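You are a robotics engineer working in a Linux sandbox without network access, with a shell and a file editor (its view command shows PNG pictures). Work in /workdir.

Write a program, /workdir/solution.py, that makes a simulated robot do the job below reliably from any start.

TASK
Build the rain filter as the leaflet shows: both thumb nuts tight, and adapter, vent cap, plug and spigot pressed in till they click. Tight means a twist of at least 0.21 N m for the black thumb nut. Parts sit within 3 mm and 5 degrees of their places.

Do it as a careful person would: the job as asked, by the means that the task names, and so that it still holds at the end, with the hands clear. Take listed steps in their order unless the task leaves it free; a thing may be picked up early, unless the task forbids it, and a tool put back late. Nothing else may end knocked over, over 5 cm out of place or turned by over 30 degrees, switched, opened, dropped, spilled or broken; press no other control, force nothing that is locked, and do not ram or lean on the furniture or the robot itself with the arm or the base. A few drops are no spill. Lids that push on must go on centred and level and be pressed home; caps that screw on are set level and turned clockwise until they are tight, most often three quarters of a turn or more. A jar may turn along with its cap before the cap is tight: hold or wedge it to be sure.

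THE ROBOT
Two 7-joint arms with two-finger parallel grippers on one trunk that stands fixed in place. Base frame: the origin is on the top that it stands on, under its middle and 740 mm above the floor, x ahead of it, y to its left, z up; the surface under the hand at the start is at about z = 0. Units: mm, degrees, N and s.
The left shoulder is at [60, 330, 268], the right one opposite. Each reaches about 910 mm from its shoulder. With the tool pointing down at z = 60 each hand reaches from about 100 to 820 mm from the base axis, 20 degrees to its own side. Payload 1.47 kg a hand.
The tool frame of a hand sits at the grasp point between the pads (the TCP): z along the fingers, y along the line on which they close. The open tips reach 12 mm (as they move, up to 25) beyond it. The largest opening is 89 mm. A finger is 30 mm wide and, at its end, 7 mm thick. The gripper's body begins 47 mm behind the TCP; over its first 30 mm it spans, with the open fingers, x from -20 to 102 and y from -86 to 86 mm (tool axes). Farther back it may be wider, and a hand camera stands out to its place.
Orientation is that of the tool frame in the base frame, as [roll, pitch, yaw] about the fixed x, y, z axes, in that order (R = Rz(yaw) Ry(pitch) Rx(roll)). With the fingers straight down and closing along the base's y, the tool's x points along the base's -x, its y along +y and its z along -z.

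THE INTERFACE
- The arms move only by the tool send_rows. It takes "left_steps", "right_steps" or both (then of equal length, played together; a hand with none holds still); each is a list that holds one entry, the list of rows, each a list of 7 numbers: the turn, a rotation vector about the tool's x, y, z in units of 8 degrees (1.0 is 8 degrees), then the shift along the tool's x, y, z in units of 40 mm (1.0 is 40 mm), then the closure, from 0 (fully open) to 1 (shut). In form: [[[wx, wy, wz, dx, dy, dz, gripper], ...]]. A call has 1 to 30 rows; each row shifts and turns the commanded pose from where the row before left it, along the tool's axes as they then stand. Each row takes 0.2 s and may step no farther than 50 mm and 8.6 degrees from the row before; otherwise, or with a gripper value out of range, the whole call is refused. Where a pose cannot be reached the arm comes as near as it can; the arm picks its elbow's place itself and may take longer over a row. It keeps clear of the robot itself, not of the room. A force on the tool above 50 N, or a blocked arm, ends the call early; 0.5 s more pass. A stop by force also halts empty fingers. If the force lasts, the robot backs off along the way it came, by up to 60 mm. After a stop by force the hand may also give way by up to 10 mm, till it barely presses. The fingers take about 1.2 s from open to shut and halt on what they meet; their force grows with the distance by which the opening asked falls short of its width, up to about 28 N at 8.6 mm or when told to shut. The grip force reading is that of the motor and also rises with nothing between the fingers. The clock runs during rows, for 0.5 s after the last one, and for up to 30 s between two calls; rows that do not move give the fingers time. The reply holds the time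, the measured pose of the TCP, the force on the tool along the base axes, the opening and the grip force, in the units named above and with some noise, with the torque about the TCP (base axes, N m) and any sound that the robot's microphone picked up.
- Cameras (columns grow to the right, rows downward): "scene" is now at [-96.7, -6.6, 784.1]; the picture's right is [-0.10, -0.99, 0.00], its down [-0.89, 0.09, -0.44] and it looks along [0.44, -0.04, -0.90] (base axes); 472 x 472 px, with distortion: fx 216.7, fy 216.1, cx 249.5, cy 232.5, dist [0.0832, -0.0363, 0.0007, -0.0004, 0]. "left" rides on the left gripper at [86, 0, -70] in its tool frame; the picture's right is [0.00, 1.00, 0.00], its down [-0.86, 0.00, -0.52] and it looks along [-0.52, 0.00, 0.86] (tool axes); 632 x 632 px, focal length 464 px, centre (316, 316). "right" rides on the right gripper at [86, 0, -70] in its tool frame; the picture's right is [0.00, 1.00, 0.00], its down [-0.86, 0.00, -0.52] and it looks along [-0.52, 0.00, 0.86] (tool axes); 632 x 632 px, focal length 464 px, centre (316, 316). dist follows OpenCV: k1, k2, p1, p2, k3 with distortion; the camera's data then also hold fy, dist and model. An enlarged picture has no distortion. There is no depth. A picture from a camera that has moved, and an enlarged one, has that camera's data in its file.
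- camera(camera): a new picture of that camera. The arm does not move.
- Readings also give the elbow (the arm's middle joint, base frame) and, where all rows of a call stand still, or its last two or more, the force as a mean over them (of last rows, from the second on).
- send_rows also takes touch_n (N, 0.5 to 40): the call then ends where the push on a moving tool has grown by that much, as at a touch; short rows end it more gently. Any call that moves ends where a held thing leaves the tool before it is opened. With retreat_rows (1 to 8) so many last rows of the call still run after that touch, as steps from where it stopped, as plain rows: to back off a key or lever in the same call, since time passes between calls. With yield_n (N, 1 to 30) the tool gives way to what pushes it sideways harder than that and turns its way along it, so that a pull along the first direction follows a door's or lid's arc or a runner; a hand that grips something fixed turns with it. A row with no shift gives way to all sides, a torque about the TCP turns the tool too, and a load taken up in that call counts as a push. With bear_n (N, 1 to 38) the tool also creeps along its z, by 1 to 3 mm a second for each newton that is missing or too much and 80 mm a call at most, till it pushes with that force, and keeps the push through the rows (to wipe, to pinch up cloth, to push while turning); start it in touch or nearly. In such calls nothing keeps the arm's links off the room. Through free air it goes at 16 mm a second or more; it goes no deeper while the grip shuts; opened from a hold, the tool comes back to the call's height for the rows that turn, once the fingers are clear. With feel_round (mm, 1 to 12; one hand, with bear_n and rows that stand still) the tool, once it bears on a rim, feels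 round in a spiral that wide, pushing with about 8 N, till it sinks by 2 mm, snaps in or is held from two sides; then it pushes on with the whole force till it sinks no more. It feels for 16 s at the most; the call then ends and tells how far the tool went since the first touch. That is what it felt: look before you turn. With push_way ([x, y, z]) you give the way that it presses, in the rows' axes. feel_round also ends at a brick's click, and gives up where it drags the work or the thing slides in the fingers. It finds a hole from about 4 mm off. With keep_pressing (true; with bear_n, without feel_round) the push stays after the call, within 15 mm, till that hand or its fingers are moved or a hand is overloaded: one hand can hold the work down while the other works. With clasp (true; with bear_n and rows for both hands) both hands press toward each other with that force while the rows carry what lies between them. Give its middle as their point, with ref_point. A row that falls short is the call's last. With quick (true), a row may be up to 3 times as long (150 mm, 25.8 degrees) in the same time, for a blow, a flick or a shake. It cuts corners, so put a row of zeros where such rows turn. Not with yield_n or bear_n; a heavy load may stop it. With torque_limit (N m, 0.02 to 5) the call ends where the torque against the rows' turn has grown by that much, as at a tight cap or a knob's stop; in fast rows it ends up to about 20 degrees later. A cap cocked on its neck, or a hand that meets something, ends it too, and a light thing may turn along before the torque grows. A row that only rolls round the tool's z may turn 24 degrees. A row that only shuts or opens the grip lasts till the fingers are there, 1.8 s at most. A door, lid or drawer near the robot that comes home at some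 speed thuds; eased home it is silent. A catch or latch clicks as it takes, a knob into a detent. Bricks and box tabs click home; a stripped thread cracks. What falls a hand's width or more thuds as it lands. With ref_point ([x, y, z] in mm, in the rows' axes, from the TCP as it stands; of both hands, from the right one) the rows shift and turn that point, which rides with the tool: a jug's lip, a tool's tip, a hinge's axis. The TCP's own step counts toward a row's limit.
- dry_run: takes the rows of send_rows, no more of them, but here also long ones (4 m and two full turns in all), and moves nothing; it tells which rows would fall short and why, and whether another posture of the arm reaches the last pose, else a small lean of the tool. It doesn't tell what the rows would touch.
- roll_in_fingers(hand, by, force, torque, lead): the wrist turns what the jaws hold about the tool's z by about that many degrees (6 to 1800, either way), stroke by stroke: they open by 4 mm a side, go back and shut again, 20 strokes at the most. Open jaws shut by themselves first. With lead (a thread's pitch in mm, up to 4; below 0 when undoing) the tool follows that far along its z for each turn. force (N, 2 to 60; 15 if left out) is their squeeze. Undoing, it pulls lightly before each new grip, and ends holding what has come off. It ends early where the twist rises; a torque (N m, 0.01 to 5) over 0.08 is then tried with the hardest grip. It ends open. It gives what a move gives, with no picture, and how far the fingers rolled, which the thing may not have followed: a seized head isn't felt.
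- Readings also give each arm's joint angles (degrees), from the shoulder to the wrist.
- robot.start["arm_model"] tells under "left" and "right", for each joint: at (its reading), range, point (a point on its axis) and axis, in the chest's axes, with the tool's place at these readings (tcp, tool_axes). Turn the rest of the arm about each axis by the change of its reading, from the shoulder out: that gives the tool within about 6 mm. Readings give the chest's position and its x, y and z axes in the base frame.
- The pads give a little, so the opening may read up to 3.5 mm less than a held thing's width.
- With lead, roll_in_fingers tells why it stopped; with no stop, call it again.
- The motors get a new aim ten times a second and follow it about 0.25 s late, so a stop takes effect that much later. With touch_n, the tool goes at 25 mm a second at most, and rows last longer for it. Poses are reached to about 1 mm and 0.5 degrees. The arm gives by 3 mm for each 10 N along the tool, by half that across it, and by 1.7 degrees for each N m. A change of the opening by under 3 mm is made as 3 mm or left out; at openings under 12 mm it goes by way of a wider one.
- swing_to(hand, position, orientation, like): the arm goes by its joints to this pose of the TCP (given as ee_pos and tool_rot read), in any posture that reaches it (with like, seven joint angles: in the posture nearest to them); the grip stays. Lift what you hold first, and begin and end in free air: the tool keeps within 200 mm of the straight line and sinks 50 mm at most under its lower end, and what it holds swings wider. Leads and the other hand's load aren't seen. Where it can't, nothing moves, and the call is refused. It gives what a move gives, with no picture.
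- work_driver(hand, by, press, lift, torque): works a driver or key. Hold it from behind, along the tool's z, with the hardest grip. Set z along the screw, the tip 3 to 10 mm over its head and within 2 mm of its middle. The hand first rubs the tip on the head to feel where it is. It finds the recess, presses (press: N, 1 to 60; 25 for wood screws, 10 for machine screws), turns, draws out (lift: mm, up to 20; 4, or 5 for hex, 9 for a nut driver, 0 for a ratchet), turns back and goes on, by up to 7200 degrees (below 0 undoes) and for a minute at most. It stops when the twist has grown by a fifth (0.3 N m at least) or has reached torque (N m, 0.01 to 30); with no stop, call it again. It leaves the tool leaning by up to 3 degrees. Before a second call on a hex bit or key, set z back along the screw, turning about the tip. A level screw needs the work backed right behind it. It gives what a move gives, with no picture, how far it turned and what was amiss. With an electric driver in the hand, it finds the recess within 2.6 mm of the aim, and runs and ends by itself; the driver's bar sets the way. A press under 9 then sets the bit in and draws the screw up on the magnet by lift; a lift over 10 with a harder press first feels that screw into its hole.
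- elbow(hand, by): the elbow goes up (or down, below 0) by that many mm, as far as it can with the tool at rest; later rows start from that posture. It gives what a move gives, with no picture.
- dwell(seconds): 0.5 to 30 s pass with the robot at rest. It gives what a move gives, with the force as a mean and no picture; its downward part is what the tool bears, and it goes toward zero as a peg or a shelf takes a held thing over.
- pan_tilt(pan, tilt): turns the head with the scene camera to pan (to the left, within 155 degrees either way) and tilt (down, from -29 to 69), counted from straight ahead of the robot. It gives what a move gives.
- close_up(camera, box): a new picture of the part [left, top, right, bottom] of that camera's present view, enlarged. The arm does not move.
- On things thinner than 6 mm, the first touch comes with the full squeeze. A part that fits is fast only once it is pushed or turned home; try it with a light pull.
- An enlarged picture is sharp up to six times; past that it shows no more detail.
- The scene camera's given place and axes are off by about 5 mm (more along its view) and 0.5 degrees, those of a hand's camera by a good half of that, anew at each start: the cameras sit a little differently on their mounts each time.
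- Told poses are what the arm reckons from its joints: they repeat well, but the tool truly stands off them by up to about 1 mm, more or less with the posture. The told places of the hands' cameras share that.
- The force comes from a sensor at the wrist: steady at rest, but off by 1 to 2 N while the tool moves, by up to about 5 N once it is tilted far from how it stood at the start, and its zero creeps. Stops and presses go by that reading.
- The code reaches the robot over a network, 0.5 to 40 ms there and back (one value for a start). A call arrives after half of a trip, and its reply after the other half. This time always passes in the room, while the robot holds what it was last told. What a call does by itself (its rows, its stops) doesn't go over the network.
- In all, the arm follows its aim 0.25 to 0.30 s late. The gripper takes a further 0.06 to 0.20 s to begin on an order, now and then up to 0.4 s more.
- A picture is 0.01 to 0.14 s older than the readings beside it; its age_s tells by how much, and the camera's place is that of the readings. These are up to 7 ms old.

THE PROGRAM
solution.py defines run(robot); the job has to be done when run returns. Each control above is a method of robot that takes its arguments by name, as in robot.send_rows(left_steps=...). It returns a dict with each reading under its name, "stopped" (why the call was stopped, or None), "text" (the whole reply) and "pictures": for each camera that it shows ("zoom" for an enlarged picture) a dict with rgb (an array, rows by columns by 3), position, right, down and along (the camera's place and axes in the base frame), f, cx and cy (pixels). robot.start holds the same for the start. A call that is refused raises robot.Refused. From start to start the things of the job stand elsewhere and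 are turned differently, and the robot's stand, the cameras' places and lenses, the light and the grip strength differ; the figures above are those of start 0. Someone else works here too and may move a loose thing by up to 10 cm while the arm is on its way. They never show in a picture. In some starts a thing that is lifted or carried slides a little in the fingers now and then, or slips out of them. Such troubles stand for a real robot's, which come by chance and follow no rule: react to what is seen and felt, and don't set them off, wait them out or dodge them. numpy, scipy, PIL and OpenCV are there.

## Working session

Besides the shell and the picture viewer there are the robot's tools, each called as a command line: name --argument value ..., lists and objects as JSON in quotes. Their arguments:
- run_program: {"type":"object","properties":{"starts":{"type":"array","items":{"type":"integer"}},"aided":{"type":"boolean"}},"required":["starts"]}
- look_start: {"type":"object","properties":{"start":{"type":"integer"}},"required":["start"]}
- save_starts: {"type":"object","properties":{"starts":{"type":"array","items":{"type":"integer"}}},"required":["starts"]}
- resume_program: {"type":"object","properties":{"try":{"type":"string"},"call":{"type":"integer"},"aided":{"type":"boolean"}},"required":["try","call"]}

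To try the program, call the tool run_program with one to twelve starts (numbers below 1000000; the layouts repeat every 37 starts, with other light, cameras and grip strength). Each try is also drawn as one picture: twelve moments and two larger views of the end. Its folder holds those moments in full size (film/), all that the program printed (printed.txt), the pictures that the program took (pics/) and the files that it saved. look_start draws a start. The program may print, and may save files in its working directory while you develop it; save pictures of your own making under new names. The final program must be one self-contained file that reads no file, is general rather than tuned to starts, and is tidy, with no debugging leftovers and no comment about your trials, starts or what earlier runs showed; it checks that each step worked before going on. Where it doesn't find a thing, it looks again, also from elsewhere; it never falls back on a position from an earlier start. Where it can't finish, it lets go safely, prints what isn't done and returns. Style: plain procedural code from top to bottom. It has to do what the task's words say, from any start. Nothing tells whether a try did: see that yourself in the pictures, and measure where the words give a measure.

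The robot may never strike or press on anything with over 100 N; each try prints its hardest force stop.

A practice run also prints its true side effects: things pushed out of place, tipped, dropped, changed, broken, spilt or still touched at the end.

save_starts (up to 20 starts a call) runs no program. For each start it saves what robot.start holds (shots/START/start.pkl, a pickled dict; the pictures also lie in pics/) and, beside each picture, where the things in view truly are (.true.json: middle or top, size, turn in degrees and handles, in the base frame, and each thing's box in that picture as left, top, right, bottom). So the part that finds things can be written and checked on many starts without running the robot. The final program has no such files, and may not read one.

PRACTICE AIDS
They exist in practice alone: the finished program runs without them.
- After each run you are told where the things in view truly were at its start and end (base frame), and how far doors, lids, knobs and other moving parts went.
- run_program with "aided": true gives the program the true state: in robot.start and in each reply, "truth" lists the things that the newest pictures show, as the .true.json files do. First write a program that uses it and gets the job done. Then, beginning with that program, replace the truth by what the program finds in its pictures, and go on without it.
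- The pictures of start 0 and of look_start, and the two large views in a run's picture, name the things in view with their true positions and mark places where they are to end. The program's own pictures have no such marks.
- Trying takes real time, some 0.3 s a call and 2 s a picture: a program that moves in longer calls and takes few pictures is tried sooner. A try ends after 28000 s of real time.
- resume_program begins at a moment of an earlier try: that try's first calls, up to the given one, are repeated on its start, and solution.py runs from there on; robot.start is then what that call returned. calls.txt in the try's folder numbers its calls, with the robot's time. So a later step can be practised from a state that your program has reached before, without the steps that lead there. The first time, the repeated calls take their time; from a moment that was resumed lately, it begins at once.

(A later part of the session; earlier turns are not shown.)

```bash
cd /workdir; ls; wc -l src/*.py; ls runs | tail -20; ls dev
```

```text
__pycache__
dev
pics
runs
shots
solution.py
src
start0
v
  198 src/a_geometry.py
  122 src/b_shapes.py
  104 src/c_arm.py
  264 src/d_moves.py
  167 src/e_grips.py
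  130 src/f_fitting.py
  278 src/g_finding.py
  106 src/h_looking.py
  475 src/i_steps.py
 1844 total
026_start61
026_start63
026_start65
026_start66
027_start57
027_start63
028_start50
028_start51
028_start52
028_start54
028_start55
028_start59
028_start60
028_start61
028_start65
028_start66
028_start67
028_start68
029_start69
029_start72
_resume.py
ba.py
ba1.py
ba1_ctool.pkl
ba1_tool.pkl
ba2.pkl
ba2.py
base0.py
both.sh
build.sh
cal0.pkl
cal0l.pkl
calib0.py
calls.py
data.py
dbg.sh
debug.py
drops.py
exp1.py
exp2.py
exp3.py
exp_drop.py
exp_drop2.py
geo.py
keep
lib.py
logger.py
mkresume.py
mont.py
mounts.pkl
old10.py
old_finding.py
plan_all.py
probe.py
probe_b.pkl
probe_rows.pkl
scores.py
slips.py
states.py
sub.py
surv.py
t1.py
t10.py
t11.py
t12.py
t13.py
t2.py
t20.py
t21.py
t22.py
t23.py
t24.py
t25.py
t26.py
t27.py
t28.py
t29.py
t3.py
t30.py
t31.py
t32.py
t33.py
t34.py
t35.py
t36.py
t37.py
t38.py
t39.py
t4.py
t40.py
t41.py
t42.py
t43.py
t44.py
t45.py
t46.py
t47.py
t48.py
t48b.py
t49.py
t5.py
t50.py
t51.py
t52.py
t53.py
t54.py
t55.py
t56.py
t57.py
t58.py
t59.py
t6.py
t60.py
t61.py
t62.py
t7.py
t8.py
t9.py
truth.py
why.py
x1.py
x2.py
```

```bash
cd /workdir; cat src/a_geometry.py src/b_shapes.py
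```

```text
from types import SimpleNamespace

import cv2
import numpy as np
from numpy.linalg import inv as inverse
from scipy import ndimage
from scipy.sparse.csgraph import dijkstra
from scipy.spatial.transform import Rotation

UP = np.array([0.0, 0.0, 1.0])


# ---------------------------------------------------------------- poses (4 x 4, mm and degrees)

def frame(place=(0, 0, 0), axes=None):
    pose = np.eye(4)
    pose[:3, 3] = place
    if axes is not None:
        pose[:3, :3] = axes
    return pose


def shift(x=0.0, y=0.0, z=0.0):
    return frame((x, y, z))


def turn(x=0.0, y=0.0, z=0.0):
    """The pose that turns by this rotation vector."""
    return frame(axes=cv2.Rodrigues(np.radians([float(x), float(y), float(z)]))[0])


def carry(pose, points):
    return np.asarray(points, float) @ pose[:3, :3].T + pose[:3, 3]


def carry_each(poses, points):
    return points @ poses[:, :3, :3].transpose(0, 2, 1) + poses[:, None, :3, 3]


def turn_of(pose):
    return np.degrees(Rotation.from_matrix(pose[:3, :3]).as_rotvec())


def nudged(pose, by):
    """The pose shifted by by[:3] and turned by by[3:], both in its own axes."""
    return pose @ shift(*by[:3]) @ turn(*by[3:])


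def unit(v):
    return v / np.maximum(np.linalg.norm(v, axis=-1, keepdims=True), 1e-9)


def heading(v):
    return np.degrees(np.arctan2(v[1], v[0]))


# ---------------------------------------------------------------- shapes: lists of prisms

def prism(half_x, half_y, low, high, corner=0.0, wall=0.0, at=None, edges=True):
    """An upright prism on a rounded rectangle; hollow if it has a wall."""
    at = np.eye(4) if at is None else at
    return dict(half=np.array([half_x, half_y, (high - low) / 2]), corner=corner, wall=wall,
                at=at @ shift(z=(low + high) / 2), edges=edges)


def block(xs, ys, zs, **more):
    middle = shift(np.mean(xs), np.mean(ys))
    return prism(np.ptp(xs) / 2, np.ptp(ys) / 2, min(zs), max(zs), at=middle, **more)


def rod(radius, low, high, bore=0.0, **more):
    return prism(radius, radius, low, high, radius, radius - bore if bore else 0.0, **more)


def ball(radius, at=None):
    return rod(radius, -radius, radius, at=at, edges="ball")


def placed(shape, pose):
    return [dict(solid, at=pose @ solid["at"]) for solid in shape]


def distance(shape, points):
    """Signed distance of each point from the shape."""
    points = np.asarray(points, np.float32)
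    nearest = np.full(points.shape[:-1], 1e3, np.float32)
    for solid in shape:
        at = solid["at"].astype(np.float32)
        local = np.abs((points - at[:3, 3]) @ at[:3, :3]) - solid["half"].astype(np.float32)
        x, y, z = local[..., 0] + solid["corner"], local[..., 1] + solid["corner"], local[..., 2]
        if solid["edges"] == "ball":
            nearest = np.minimum(nearest, np.sqrt(x * x + y * y + (z + solid["corner"]) ** 2) - solid["corner"])
            continue
        side = np.hypot(np.maximum(x, 0), np.maximum(y, 0)) + np.minimum(np.maximum(x, y), 0) - solid["corner"]
        if solid["wall"]:
            side = np.abs(side + solid["wall"] / 2) - solid["wall"] / 2
        away = np.hypot(np.maximum(side, 0), np.maximum(z, 0)) + np.minimum(np.maximum(side, z), 0)
        nearest = np.minimum(nearest, away)
    return nearest


def clearance(shape, points, radii=0.0, enough=30.0):
    """For each set of points (or balls), its least distance from the shape, up to enough."""
    flat = np.asarray(points, np.float32).reshape(-1, 3)
    gaps = np.full(len(flat), 1e3, np.float32)
    low, high, beyond = flat.min(0), flat.max(0), enough + np.max(radii)
    x, y, z = flat.T.copy()
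    for solid in shape:
        middle, reach = solid["at"][:3, 3], np.abs(solid["at"][:3, :3]) @ solid["half"] + beyond
        if (middle + reach > low).all() and (middle - reach < high).all():
            near = np.flatnonzero((np.abs(x - float(middle[0])) < reach[0]) & (np.abs(y - float(middle[1])) < reach[1])
                                  & (np.abs(z - float(middle[2])) < reach[2]))
            gaps[near] = np.minimum(gaps[near], distance([solid], flat[near]))
    return np.minimum((gaps.reshape(np.shape(points)[:-1]) - radii).min(-1), enough)


def loop(half_x, half_y, corner, step):
    """Points and tangents round a rounded rectangle."""
    points, tangents = [], []
    for k in range(4):
        out = np.array([np.cos(k * np.pi / 2), np.sin(k * np.pi / 2)])
        along = np.array([-out[1], out[0]])
        reach, span = ((half_x, half_y - corner), (half_y, half_x - corner))[k % 2]
        count = int(round(2 * span / step))
        for s in (np.arange(count) + 0.5) / max(count, 1) * 2 - 1:
            points.append(out * reach + along * span * s)
            tangents.append(along)
        count = int(np.ceil(corner * np.pi / 2 / step))
        for a in (np.arange(count) + 0.5) / max(count, 1) * np.pi / 2:
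            points.append(out * (reach - corner + corner * np.cos(a)) + along * (span + corner * np.sin(a)))
            tangents.append(along * np.cos(a) - out * np.sin(a))
    return np.reshape(points, (-1, 2)), np.reshape(tangents, (-1, 2))


def outline(shape, eye, step):
    """Points and tangents on the edges of a shape, and on its contours as seen from eye."""
    points, tangents = [], []
    for solid in shape:
        if not solid["edges"]:
            continue
        (half_x, half_y, half_z), corner, wall = solid["half"], solid["corner"], solid["wall"]
        seen_from = carry(inverse(solid["at"]), eye)
        own, ways = [], []
        if solid["edges"] == "ball":
            far = np.linalg.norm(seen_from)
            ring, way = loop(*[half_x * np.sqrt(1 - (half_x / far) ** 2)] * 3, step)
            across = unit(np.cross(seen_from, [0.6, 0.8, 0.0]))
            plane = np.array([across, np.cross(seen_from / far, across)])
            own, ways = [ring @ plane + seen_from * (half_x / far) ** 2], [way @ plane]
        elif solid["edges"] == "dome":
            ring, way = loop(half_x, half_y, corner, step / 2)
            above = seen_from[2] - half_z
            skyline = (((seen_from[:2] - ring) * ring).sum(1) * 0.8 / corner + above) * above < 0
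            own, ways = [np.c_[ring, np.full(len(ring), half_z)][skyline]], [np.c_[way, np.zeros(len(ring))][skyline]]
        else:
            for inset in (0.0, wall) if wall else (0.0,):
                ring, way = loop(half_x - inset, half_y - inset, max(corner - inset, 0), step)
                for z in {"top": [half_z], "bottom": [-half_z], "sides": []}.get(solid["edges"], [-half_z, half_z]):
                    own.append(np.c_[ring, np.full(len(ring), z)])
                    ways.append(np.c_[way, np.zeros(len(ring))])
            posts = []
            if corner == 0:
                posts = [(half_x * a, half_y * b) for a in (-1, 1) for b in (-1, 1)]
            elif corner == half_x == half_y and np.hypot(*seen_from[:2]) > corner:
                graze = np.arccos(corner / np.hypot(*seen_from[:2]))
                bearing = np.arctan2(seen_from[1], seen_from[0])
                posts = [(corner * np.cos(a), corner * np.sin(a)) for a in (bearing - graze, bearing + graze)]
            count = int(round(2 * half_z / step)) if solid["edges"] in (True, "sides") else 0
            for post in posts if count else []:
                own.append(np.c_[np.tile(post, (count, 1)), ((np.arange(count) + 0.5) / count * 2 - 1) * half_z])
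                ways.append(np.tile(UP, (count, 1)))
        if own:
            points.append(carry(solid["at"], np.vstack(own)))
            tangents.append(np.vstack(ways) @ solid["at"][:3, :3].T)
    return np.vstack(points), np.vstack(tangents)


def in_sight(points, eye, shape):
    """Which points the shape does not hide from eye."""
    if not len(points):
        return np.zeros(0, bool)
    middle = points.mean(0)
    line = np.linspace(middle, eye, 12)
    beam = np.linspace(np.linalg.norm(points - middle, axis=1).max(), 0, 12) + np.linalg.norm(eye - middle) / 20
    apart = np.linalg.norm(np.array([solid["at"][:3, 3] for solid in shape])[:, None] - line, axis=2) - beam
    shape = [solid for solid, gap in zip(shape, apart.min(1)) if gap < np.linalg.norm(solid["half"])]
    way = unit(eye - points)
    whole = np.linalg.norm(eye - points, axis=1)
    gone = np.full(len(points), 0.6)
    free = np.ones(len(points), bool)
    for k in range(20):
        active = np.flatnonzero(free & (gone < whole - 5))
        if not len(active):
            break
        gap = distance(shape, points[active] + way[active] * gone[active, None])
        free[active] = gap > -0.08
        gone[active] += np.maximum(gap, 0.6 + 0.25 * k)
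    return free


# ---------------------------------------------------------------- what the things look like

RIM = 95.0                     # top of the housing's walls
FLOOR = 20.0                   # its inner floor
STAND_TOP = 50.0               # where the lid lies at first
BASKET_Y, BALL_Y, STUD_Y = 72.0, -82.0, 138.0
PORTS = {"plug": shift(-61, BASKET_Y, 42) @ turn(y=-90), "spigot": shift(-61, BALL_Y, 60) @ turn(y=-90)}
NUTS = ("first nut", "second nut")
SLOTS = {"weir plate": 20.0, "coarse screen": -10.0, "fine screen": -40.0}
NUT_PITCH, NUT_TRAVEL = 1.25, 7.5
# In the leaflet's order: what takes the part, its pose there at the first touch, how deep it goes in, from how far it comes.
SEATS = {
    "basket": ("housing", shift(0, BASKET_Y, FLOOR), 14, 85),
    "ball": ("housing", shift(0, BALL_Y, FLOOR + 18), 8, 70),
    **{name: ("housing", shift(0, y, FLOOR), RIM - FLOOR, 100) for name, y in SLOTS.items()},
    "lid": ("housing", shift(z=RIM), 20, 45),
    **{name: ("housing", shift(0, side * STUD_Y, RIM + 5 + NUT_TRAVEL), 7, 35) for name, side in zip(NUTS, (1, -1))},
    "adapter": ("lid", shift(0, BASKET_Y, 8.3), 14, 35),
    "vent cap": ("lid", shift(0, BALL_Y, 7.3), 10, 35),
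    **{name: ("housing", port @ shift(z=1.8), 10, 17) for name, port in PORTS.items()},
}

HOUSING = [prism(49, 114, 0, RIM, wall=4.1, edges="top"), prism(45, 110, 0, FLOOR, edges=False),
           rod(30, 0, 30, 27.7, at=shift(y=BASKET_Y), edges="top"), rod(23.55, 0, 46, 21.2, at=shift(y=BALL_Y), edges="top"),
           *[rod(13, -13, 0, 9.6, at=port, edges="top") for port in PORTS.values()],
           *[block((-11.7, 11.7), (side * 114, side * 149.8), (0, 94.2), edges="top") for side in (-1, 1)],
           *[block((-11.6, 11.6), (side * 150, side * 171.8), (-20, 4.4), edges="top") for side in (-1, 1)],
           *[rod(3.8, RIM, 114.5, at=shift(y=side * STUD_Y), edges="sides") for side in (-1, 1)],
           *[block((side * 39.5, side * 46), (-46.5, 26.5), (0, RIM), edges=False) for side in (-1, 1)]]
LID = [prism(49.2, 114, 0, 5, edges="top"), prism(5.2, 31.6, 5, 26.1, edges="top"), prism(6, 32, 5, 25, edges=False),
       rod(28, 5, 22.2, 25.5, at=shift(y=BASKET_Y), edges="top"), rod(6.4, 5, 17, at=shift(y=BALL_Y), edges="top"),
       *[block((-13.9, 13.9), (side * 114, side * 151.8), (0, 5), edges="top") for side in (-1, 1)],
       *[rod(4.75, 0, 5, at=shift(y=side * STUD_Y), edges="top") for side in (-1, 1)]]
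WEIR, SCREEN = ([prism(44, 3, 0, 72), prism(37, 3, sill, 60)] for sill in (38, 6))  # a plate and its window
NUT = [rod(14.65, 4, 16), rod(8, 0, 4), rod(4.3, 0, 16, edges="ends")]
STOPPER = [rod(13, 0, 22), rod(8, -10, 0, edges="sides"), rod(6.7, -13, -10, edges="bottom")]
SHAPES = {
    "housing": HOUSING, "lid": LID, "weir plate": WEIR, "coarse screen": SCREEN, "fine screen": SCREEN,
    "basket": [rod(28, 58, 72, 25.7), rod(24.3, 0, 8), rod(26, 8, 58, 24, edges=False)],
    "ball": [ball(18)],
    "first nut": NUT, "second nut": NUT,
    "adapter": [prism(40.3, 28.9, 20, 43, 11, 2.6), rod(24.5, 0, 21.5, 20.5), rod(28.5, 20, 23, 22, edges=False),
                prism(40, 28.6, 20, 23, 11, 6, edges=False), *[block((side * 22, side * 36), (-24, 24), (20, 23), edges=False) for side in (-1, 1)]],
    "vent cap": [rod(12, 0, 16), rod(9.6, 0, 10, edges="bottom"), rod(8.3, 16, 19, edges="dome")],
    "plug": STOPPER, "spigot": STOPPER + [rod(6.5, 22, 41), rod(3.9, -13, 41, edges="ends")],
    "stand": [prism(47, 100, 0, STAND_TOP)],
    "rack": [prism(52, 65, -20, 8, edges="top"), *[block((side * 45, side * 52), (-60, 60), (8, 30), edges="top") for side in (-1, 1)],
             *[rod(3.5, 8, 9, at=shift(y=y), edges="top") for y in (-20, 20)]],
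    "board": [prism(104.8, 69.8, -20, 8, edges="top"), rod(12.5, 8, 11, 10, at=shift(67.5, 36), edges="top"),
              *[rod(3.5, 8, 16.5, at=shift(5, y), edges="top") for y in (-36, 36)],
              *[block((-85, -52), (y - 2, y + 2), (8, 12.5), edges="top") for y in (-44, -28, 28, 44)]],
    "leaflet": [prism(148, 210, -40, 0, at=turn(y=-63) @ shift(148), edges="top"),
                block((20, 193), (-210, 210), (0, 30), edges=False)],
}
# Spaces that the arms keep out of: the work places next door, the verge before them (into which only the fingers
# dip, after a part that lies there), and the whole bench as long as it is not known.
ZONES = {"neighbours": [block((-150, 600), (-1400, -560), (0, 120)), block((220, 600), (-1400, -470), (0, 270)),
                        block((-300, 600), (400, 1400), (0, 60))],
         "verge": [block((-150, 600), (-560, -455), (0, 45))],
         "anything": [block((130, 740), (-1400, 1400), (0, 130)), block((220, 740), (-1400, 1400), (0, 275))]}
SHAPES.update(ZONES)
BENCH = [block((-500, 1500), (-2000, 2000), (-100, 0)), block((735, 900), (-2000, 2000), (0, 1500))]
STAND = [rod(50, 0, 50), rod(36, 50, 85), block((-80, 67), (-32, 32), (80, 103)),
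         rod(16, 0, 720, at=shift(-12, 0, 100) @ turn(y=-9)), block((-160, -70), (-45, 45), (740, 830)),
         *[rod(radius, 0, top, at=shift(60, y)) for y in (-330, 330) for radius, top in ((64, 22), (50, 160))],
         *[block((-38, 20), (y - 24, y + 24), (0, 62)) for y in (-330, 330)]]
# The robot keeps its hands, taken as a few balls, out of these columns round its arms' feet.
ARM_BASES = [rod(radius, low, high, at=shift(60, y))
             for y in (-330, 330) for radius, low, high in ((70, 0, 200), (78, 200, 330))]
HULL_PLACES = np.array([(0, 0, 18), (0, 0, -100), (0, 0, -150), (0, -75, -45), (0, 75, -45), (108, 0, -75)])
HULL_RADII = np.array([23.6, 54, 54, 2, 2, 4])


def tip_reach(opening):
    """How far the finger tips reach beyond the TCP."""
    return np.sqrt(53 ** 2 - (opening / 2 - 9.6) ** 2) - 28.1


def pad_shape(opening):
    """The finger tips as the hand's camera sees them."""
    solids = []
    for side in (-1, 1):
        at = shift(0, side * opening / 2, tip_reach(opening) - 19.9) @ turn(x=-90 * side)
        solids += [prism(14.65, 18.63, 0, 2, 3, at=at), prism(15.65, 18.3, 2, 7, 1.2, at=at, edges="top")]
    return solids


def finger_shape(opening):
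    tip, inner = tip_reach(opening), opening / 2
    knuckle = np.array([np.interp(opening, (0, 45, 89), (51, 70, 86)), np.interp(opening, (0, 45, 89), (-37, -49, -66))])
    solids = []
    for side in (-1, 1):
        link = (knuckle - (inner + 13, tip - 43)) * (side, 1)
        at = shift(0, side * (inner + 13), tip - 43) @ turn(x=-np.degrees(np.arctan2(link[0], link[1])))
        solids += [block((-15.3, 15.3), (side * inner, side * (inner + 7)), (tip - 41, tip)),
                   block((-9, 9), (side * (inner + 7), side * (inner + 13)), (tip - 41, tip - 10), edges=False),
                   block((-15, 15), (side * (inner + 3), side * (inner + 15)), (-50, tip - 41), edges=False),
                   block((-8, 8), (0, side * 12), (0, np.hypot(*link)), edges=False) | dict(at=at @ shift(0, side * 6, np.hypot(*link) / 2))]
    return solids


def hand_shape(opening):
    return finger_shape(opening) + [prism(26, 52, -85, -47, 10), prism(36, 52, -150, -85, 25), rod(40, -200, -150),
                                    block((-57, -28), (-17, 17), (-119, -79)),
                                    prism(14, 14, -13, 13, at=shift(91, 0, -80) @ turn(y=-31)),
                                    prism(30, 6, -6, 6, at=shift(58, 0, -104) @ turn(y=-31))]


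def skin(shape, step):
    """Points spread over the surface of a shape."""
    points = []
    for solid in shape:
        half_x, half_y, half_z = solid["half"]
        ring = np.vstack([loop(half_x, half_y, solid["corner"], step)[0],
                          [(a * half_x, b * half_y) for a in (-1, 1) for b in (-1, 1)] if not solid["corner"] else np.zeros((0, 2))])
        layers = [np.c_[ring, np.full(len(ring), z)] for z in np.linspace(-half_z, half_z, int(half_z / step) + 2)]
        if solid["edges"] == "ball":
            layers = [np.c_[ring * np.cos(a), np.full(len(ring), half_z * np.sin(a))] for a in np.linspace(-1.5, 1.5, 9)]
        points.append(carry(solid["at"], np.vstack(layers)))
    return np.vstack(points)
```

```bash
cd /workdir; cat src/c_arm.py src/d_moves.py
```

```text
# ---------------------------------------------------------------- the arms' geometry

JOINT_MARGIN = np.array([8, 6, 8, 4, 8, 6, 18])
JOINT_WEIGHT = np.array([1, 1.2, 0.8, 0.8, 0.5, 0.5, 0.25])
PARKED = np.array([-150.0, -20, 0, 110, 0, 90, 0])


def chain(arm, angles):
    """For each row of joint angles, how each of the seven links stands against the start."""
    change = np.radians(np.atleast_2d(angles) - arm["at"])
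    links, total = [], np.eye(4)
    for k in range(7):
        cross = np.cross(np.eye(3), arm["axis"][k])
        step = np.tile(np.eye(4), (len(change), 1, 1))
        step[:, :3, :3] += np.sin(change[:, k, None, None]) * cross + (1 - np.cos(change[:, k, None, None])) * (cross @ cross)
        step[:, :3, 3] = arm["point"][k] - step[:, :3, :3] @ arm["point"][k]
        total = total @ step
        links.append(total)
    return np.stack(links, 1)


def tool_poses(arm, angles):
    return chain(arm, angles)[:, 6] @ arm["tool"]


def describe_arm(start, hand):
    """Joint axes and a string of balls that wraps the links, as they stand at the start."""
    model = start["arm_model"][hand]
    chest = frame(start["chest position"], np.transpose(start["chest axes"]))
    point, axis = carry(chest, model["point"]), unit(np.array(model["axis"]) @ chest[:3, :3].T)
    arm = dict(at=np.array(model["at"]), range=np.array(model["range"]), point=point, axis=axis,
               tool=frame(start[hand + "_ee_pos"], Rotation.from_euler("xyz", start[hand + "_tool_rot"], degrees=True).as_matrix()))
    arm["range"][5, 0] = 0  # the wrist shakes where it passes through straight
    arm["clockwise"] = np.sign(axis[6] @ arm["tool"][:3, 2])
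    shoulder, top, elbow, wrist, knuckle = point[1], point[2], point[3], point[4], point[6]
    upper, fore = unit(top - shoulder), axis[4] * np.sign(axis[4] @ (wrist - elbow))
    bend = wrist - fore * (fore @ (wrist - elbow))
    side = 1 if hand == "right" else -1
    shoulder_side, elbow_side, wrist_side = side * axis[1], -side * axis[3], side * axis[5]
    spans = [(0, shoulder - 120 * UP, shoulder, 47),
             (1, shoulder + 80 * shoulder_side, shoulder + 75 * shoulder_side + 70 * upper, 48),
             (1, shoulder + 55 * shoulder_side + 100 * upper, shoulder + 150 * upper, 47),
             (2, shoulder + 190 * upper, elbow, 46),
             (3, elbow + 70 * elbow_side, bend + 60 * elbow_side + 60 * fore, 44),
             (3, bend + 40 * elbow_side + 90 * fore, bend + 140 * fore, 44),
             (4, bend + 180 * fore, wrist - 100 * fore, 42),
             (4, wrist - 70 * fore + 30 * wrist_side, wrist + 45 * wrist_side, 36),
             (5, wrist, knuckle, 42), (5, knuckle, knuckle - 105 * arm["tool"][:3, 2], 42)]
    balls = []
    for link, begin, end, radius in spans:
        for part in np.linspace(0, 1, int(np.linalg.norm(end - begin) / 45) + 2):
            balls.append([link, radius, *(begin + part * (end - begin))])
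    balls = np.array(balls)
    arm.update(ball_link=balls[:, 0].astype(int), ball_radius=balls[:, 1], ball_place=balls[:, 2:])
    return arm


def link_balls(arm, angles):
    links = chain(arm, angles)[:, arm["ball_link"]]
    return np.einsum("nbij,bj->nbi", links[..., :3, :3], arm["ball_place"]) + links[..., :3, 3]


def solve_angles(arm, poses, angles, pull=0.1, rounds=45):
    """From these angles, joint angles that give each pose, and whether they do. A pull keeps the elbow up."""
    angles = np.array(angles, float)
    low, high = arm["range"][:, 0] + JOINT_MARGIN, arm["range"][:, 1] - JOINT_MARGIN
    for k in range(rounds):
        links = chain(arm, angles)
        tools = links[:, 6] @ arm["tool"]
        axes = np.einsum("njab,jb->nja", links[..., :3, :3], arm["axis"])
        points = np.einsum("njab,jb->nja", links[..., :3, :3], arm["point"]) + links[..., :3, 3]
        slopes = np.concatenate([np.cross(axes, tools[:, None, :3, 3] - points) / 250, axes], 2).transpose(0, 2, 1)
        twist = Rotation.from_matrix(poses[:, :3, :3] @ tools[:, :3, :3].transpose(0, 2, 1)).as_rotvec()
        miss = np.c_[(poses[:, :3, 3] - tools[:, :3, 3]) / 250, twist]
        size = np.linalg.norm(miss, axis=1)
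        if not np.any(pull) and size.max() < 2e-4:
            break
        drift = -np.radians(angles) * (0, 0, 1, 0, 0.15, 0, 0) * pull * (k < rounds - 10)
        wanted = miss * np.minimum(1, 0.5 / np.maximum(size, 1e-9))[:, None] - np.einsum("nij,nj->ni", slopes, drift)
        stiffness = slopes @ slopes.transpose(0, 2, 1) + np.eye(6) * (1e-4 + 0.02 * np.minimum(size, 1))[:, None, None]
        step = np.einsum("nij,ni->nj", slopes, np.linalg.solve(stiffness, wanted[..., None])[..., 0]) + drift
        angles = np.clip(angles + np.degrees(step), low, high)
    return angles, size < 1e-3


def first_angles(arm, poses):
    """A rough posture for each pose: facing it, elbow up, the wrist rolled about right."""
    wrists = poses[:, :3, 3] - 250 * poses[:, :3, 2] - arm["point"][1]
    angles = np.tile([0.0, 0, 0, 100, 0, 80, 0], (len(poses), 1))
    angles[:, 0] = np.degrees(np.arctan2(wrists[:, 1], wrists[:, 0])) * np.sign(arm["axis"][0, 2])
    links = chain(arm, angles)[:, 6]
    twist = Rotation.from_matrix(poses[:, :3, :3] @ (links @ arm["tool"])[:, :3, :3].transpose(0, 2, 1)).as_quat(canonical=True)
    along = np.einsum("ni,ni->n", twist[:, :3], links[:, :3, :3] @ arm["axis"][6])
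    angles[:, 6] = np.degrees(2 * np.arctan2(along, twist[:, 3]))
    return angles


def awkwardness(arm, angles):
    """A cost for postures near the joints' ends, with the elbow swung out or with the arm stretched."""
    room = np.minimum(angles - arm["range"][:, 0], arm["range"][:, 1] - angles)
    return ((np.maximum(1 - room / (30, 25, 30, 22, 30, 25, 45), 0) ** 2).sum(-1) * 4
            + (angles[..., 2] / 60) ** 2 + np.maximum(1 - angles[..., 3] / 60, 0) * 4)


# ---------------------------------------------------------------- moving an arm

HANDS = ("left", "right")
OPEN = 88.8
STILL = [0.0] * 6
HARDEST_PUSH = 47.0


class Trouble(Exception):
    """A step did not work."""


def call(job, control, **arguments):
    """Call the robot, and note its readings and whether something clicked."""
    try:
        reply = getattr(job.robot, control)(**arguments)
    except job.robot.Refused as refusal:
        raise Trouble(f"{control} was refused: {refusal}")
    job.now = job.now if control == "camera" else reply
    job.clicked |= "snap" in str(reply.get("heard"))
    return reply


def tool(job, hand):
    return frame(job.now[hand + "_ee_pos"], Rotation.from_euler("xyz", job.now[hand + "_tool_rot"], degrees=True).as_matrix())


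def posture(job, hand):
    return np.array(job.now[hand + "_joint angles"], float)


def width(job, hand):
    return job.now[hand + "_grip_width"]


def force(job, hand):
    return np.array(job.now.get(hand + "_mean force", job.now[hand + "_force"]), float)


def other(hand):
    return HANDS[hand == "left"]


def room(job, without=()):
    """The shape of everything that stands about."""
    return BENCH + STAND + [solid for name, pose in job.places.items() if name not in without
                            for solid in placed(SHAPES[name], pose)]


def arm_shape(job, hand, angles):
    arm = job.arms[hand]
    balls = [ball(radius + 22, frame(place)) for radius, place in zip(arm["ball_radius"], link_balls(arm, angles)[0])]
    return balls + placed(hand_shape(OPEN), tool_poses(arm, angles)[0])


def hand_points(opening, step):
    solids = hand_shape(opening)
    return np.vstack([skin(solids[:8], step), skin(solids[8:], 14)])


def link_room(arm, angles, obstacles):
    """How far the links stay from the obstacles, and the hand from the robot itself, in each posture."""
    balls, moving = link_balls(arm, angles), arm["ball_link"] > 0
    inner = arm["ball_link"] < 3
    hull = carry_each(tool_poses(arm, angles), HULL_PLACES)
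    own = np.linalg.norm(hull[:, :, None] - balls[:, None, inner], axis=-1) - arm["ball_radius"][inner]
    return np.min([clearance(obstacles, balls[:, moving], arm["ball_radius"][moving]),
                   (own.min(2) - HULL_RADII).min(1) - 10, clearance(ARM_BASES, hull, HULL_RADII)], 0)


def least_room(job):
    """The room that the arm needs. Plans for a part that is not yet held leave more, as it may come to sit a little off."""
    return 4.0 if job.held else 6.0


def reach(job, hand, poses, obstacles):
    """For each tool pose, the posture and its cost (infinite where there is none)."""
    arm = job.arms[hand]
    seeds = first_angles(arm, poses)
    seeds = np.vstack([seeds, seeds + (-45, -30, 45, 30, 0, 0, 0), seeds + (45, -30, -45, 30, 0, 0, 0)])
    angles, arrived = solve_angles(arm, np.tile(poses, (3, 1, 1)), seeds, pull=np.repeat([[0.15], [0.0], [0.0]], len(poses), 0))
    cost = np.full(len(angles), np.inf)
    if arrived.any():
        free = link_room(arm, angles[arrived], obstacles)
        cost[arrived] = np.where(free > least_room(job), awkwardness(arm, angles[arrived]) + (30 - free) / 10, np.inf)
    best = cost.reshape(3, -1).argmin(0) * len(poses) + np.arange(len(poses))
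    return angles[best], cost[best]


def follow(job, hand, angles, poses):
    """The postures in which the arm passes through these poses from these angles on, or None."""
    postures = []
    for pose in poses:
        angles, arrived = solve_angles(job.arms[hand], pose[None], np.atleast_2d(angles), pull=0, rounds=25)
        if not arrived[0]:
            return None
        postures.append(angles[0])
    return np.array(postures)


def shortest_way(stops, open_way, blocked):
    """The shortest chain of stops from the first to the second whose legs are all open; or None."""
    lengths, tested = np.linalg.norm((stops[:, None] - stops) * JOINT_WEIGHT, axis=2) + 12, set()
    for a, b in blocked:
        lengths[a, b] = lengths[b, a] = 0
    for attempt in range(1500):
        before, order = dijkstra(lengths, indices=1, return_predecessors=True)[1], [0]
        while before[order[-1]] >= 0:
            order.append(before[order[-1]])
        if len(order) == 1:
            return None
        for a, b in set(zip(order, order[1:])) - tested:
            if not open_way(stops[a], stops[b]):
                lengths[a, b] = lengths[b, a] = 0
                blocked.append((a, b))
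                break
            tested.add((a, b))
        else:
            return stops[order]


def route(job, goal):
    """Postures that lead the working arm clear of everything to the goal posture, if need be the way it came."""
    hand = job.working
    arm, ends = job.arms[hand], np.array([posture(job, hand), goal])
    obstacles = room(job) + arm_shape(job, other(hand), posture(job, other(hand)))
    points = hand_points(width(job, hand), 10)
    if job.held:
        points = np.vstack([points, carry(job.held.pose, skin(SHAPES[job.held.name], 10))])

    def room_at(angles):
        return np.minimum(link_room(arm, angles, obstacles), clearance(obstacles, carry_each(tool_poses(arm, angles), points)))

    at_ends, end_poses = room_at(ends), tool_poses(arm, ends)

    def free(angles):
        return room_at(angles) >= np.minimum(18, (at_ends - 1.5 + 0.4 * np.abs(angles[:, None] - ends).max(2)).min(1))

    def open_way(a, b):
        path = np.linspace(a, b, int(np.abs((b - a) * JOINT_WEIGHT).max() / 1.5) + 2)
        return free(path[::5]).all() and free(path).all()

    if open_way(*ends):
        return ends
    near = [shift(z=height) @ end_poses for height in (35, 70, 130, 220)] + [end_poses @ shift(z=-back) for back in (40, 90)]
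    pairs = [solve_angles(arm, poses, ends, pull=0.05)[0] for poses in near]
    pairs += [ends * (1, 0, 0, 0, 0, 0, 1) + PARKED * (0, 1, 1, 1, 1, 1, 0)]
    plain, stops, blocked = np.vstack(pairs + [pair.mean(0) for pair in pairs] + job.trails[hand][-8:]), ends, []
    for scatter in (0, 4, 7, 10, 14):
        more = np.clip(plain + job.chance.normal(0, scatter, plain.shape) / JOINT_WEIGHT, *(arm["range"].T * 0.97))
        stops = np.vstack([stops, more[free(more)]])
        if (way := shortest_way(stops, open_way, blocked)) is not None:
            return way
    raise Trouble(f"no free way for the {hand} arm")


def swing(job, angles):
    """Swing the working arm straight to a posture; where the robot declines, lead the tool along the same way."""
    hand = job.working
    *between, pose = tool_poses(job.arms[hand], np.linspace(posture(job, hand), angles, 5)[1:])
    try:
        reply = call(job, "swing_to", hand=hand, position=pose[:3, 3].tolist(), like=angles.tolist(),
                     orientation=Rotation.from_matrix(pose[:3, :3]).as_euler("xyz", degrees=True).tolist())
    except Trouble:
        for stop in [*between, pose]:
            glide(job, stop)
    else:
        if reply["stopped"]:
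            raise Trouble(f"the {hand} arm was stopped: {reply['stopped']}")


def travel(job, goal):
    """Bring the working arm through free air to a posture."""
    stops, job.way_back = route(job, goal), None
    job.trails[job.working] += list(stops[:-1])
    for begin, end in zip(stops, stops[1:]):
        legs = np.abs((end - begin) / (55, 45, 55, 55, 90, 70, 150)).max()
        for angles in np.linspace(begin, end, int(np.ceil(legs)) + 1)[1:] if legs > 0.005 else []:
            swing(job, angles)


def park(job, hand):
    job.working = hand
    if np.abs(posture(job, hand) - PARKED).max() > 8:
        travel(job, PARKED)


def work_with(job, hand):
    park(job, other(hand))
    job.working = hand


def send(job, rows, **options):
    """Send the working hand rows of a turn (degrees) and a shift (mm), which may end with a new opening (mm);
    tell whether something stopped them."""
    hand, steps = job.working, []
    for row in rows:
        job.openings[hand] = float(np.clip(row[6], 0, OPEN)) if len(row) > 6 else job.openings[hand]
        steps.append([*(np.array(row[:6], float) / (8, 8, 8, 40, 40, 40)).tolist(), 1 - job.openings[hand] / OPEN])
    return bool(call(job, "send_rows", **{hand + "_steps": [steps]}, **options)["stopped"])


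def rows_to(begin, end, step):
    """Rows that take the tool along a straight line."""
    twist, way = turn_of(inverse(begin) @ end), end[:3, 3] - begin[:3, 3]
    count = int(min(28, max(np.linalg.norm(way) / step, np.linalg.norm(twist) / 6) + 1))
    return [[*twist / count, *(begin @ turn(*twist * k / count))[:3, :3].T @ way / count] for k in range(count)]


def nudge(job, way):
    """Shift the tool a little along the base's axes, and let it come to rest."""
    return send(job, [[0, 0, 0, *tool(job, job.working)[:3, :3].T @ way], STILL, STILL])


def glide(job, pose, within=2.0):
    """Move the tool straight through free air to a pose, and correct until it is there."""
    for attempt in range(5):
        left_over = inverse(tool(job, job.working)) @ pose
        off = max(np.linalg.norm(left_over[:3, 3]), np.linalg.norm(turn_of(left_over)))
        if off < (within if attempt < 4 else 2.0):
            return
        rows = np.array(rows_to(tool(job, job.working), pose, 20.0)) * (1.0 if off > 1.5 else 0.6)
        if attempt < 4 and send(job, [*rows, STILL]) and (job.held or "left the tool" not in job.now["stopped"]):
            raise Trouble("the hand was stopped: " + job.now["stopped"])
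    raise Trouble("the hand fell short")


def feel_toward(job, pose, touch=5.0, step=3.0):
    """Move the tool slowly toward a pose till it touches something; give how far it stays short."""
    begin = tool(job, job.working)
    send(job, rows_to(begin, pose, step), touch_n=touch)
    return (pose[:3, 3] - tool(job, job.working)[:3, 3]) @ unit(pose[:3, 3] - begin[:3, 3])


def force_at_rest(job):
    send(job, [STILL] * 3)
    return force(job, job.working)


def ease(job, wanted):
    """Give way till the force on the tool is about as wanted."""
    for attempt in range(8):
        load = force(job, job.working) - wanted
        if np.linalg.norm(load) < 3.5:
            break
        nudge(job, load * 0.3)


def push_home(job, way, unloaded, furthest):
    """Push harder and harder, giving way to the sides, till something clicks or the tool has gone too far."""
    begin = tool(job, job.working)
    for stroke in range(30):
        load = force(job, job.working) - unloaded
        push = -load @ way
        if job.clicked or push > HARDEST_PUSH or (tool(job, job.working) - begin)[:3, 3] @ way > furthest:
            break
        if nudge(job, way * np.clip((HARDEST_PUSH + 1 - push) / 4, 0.8, 3.0) + (load + push * way) * 0.2):
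            break


def set_grip(job, opening):
    send(job, [[*STILL, opening]])
```

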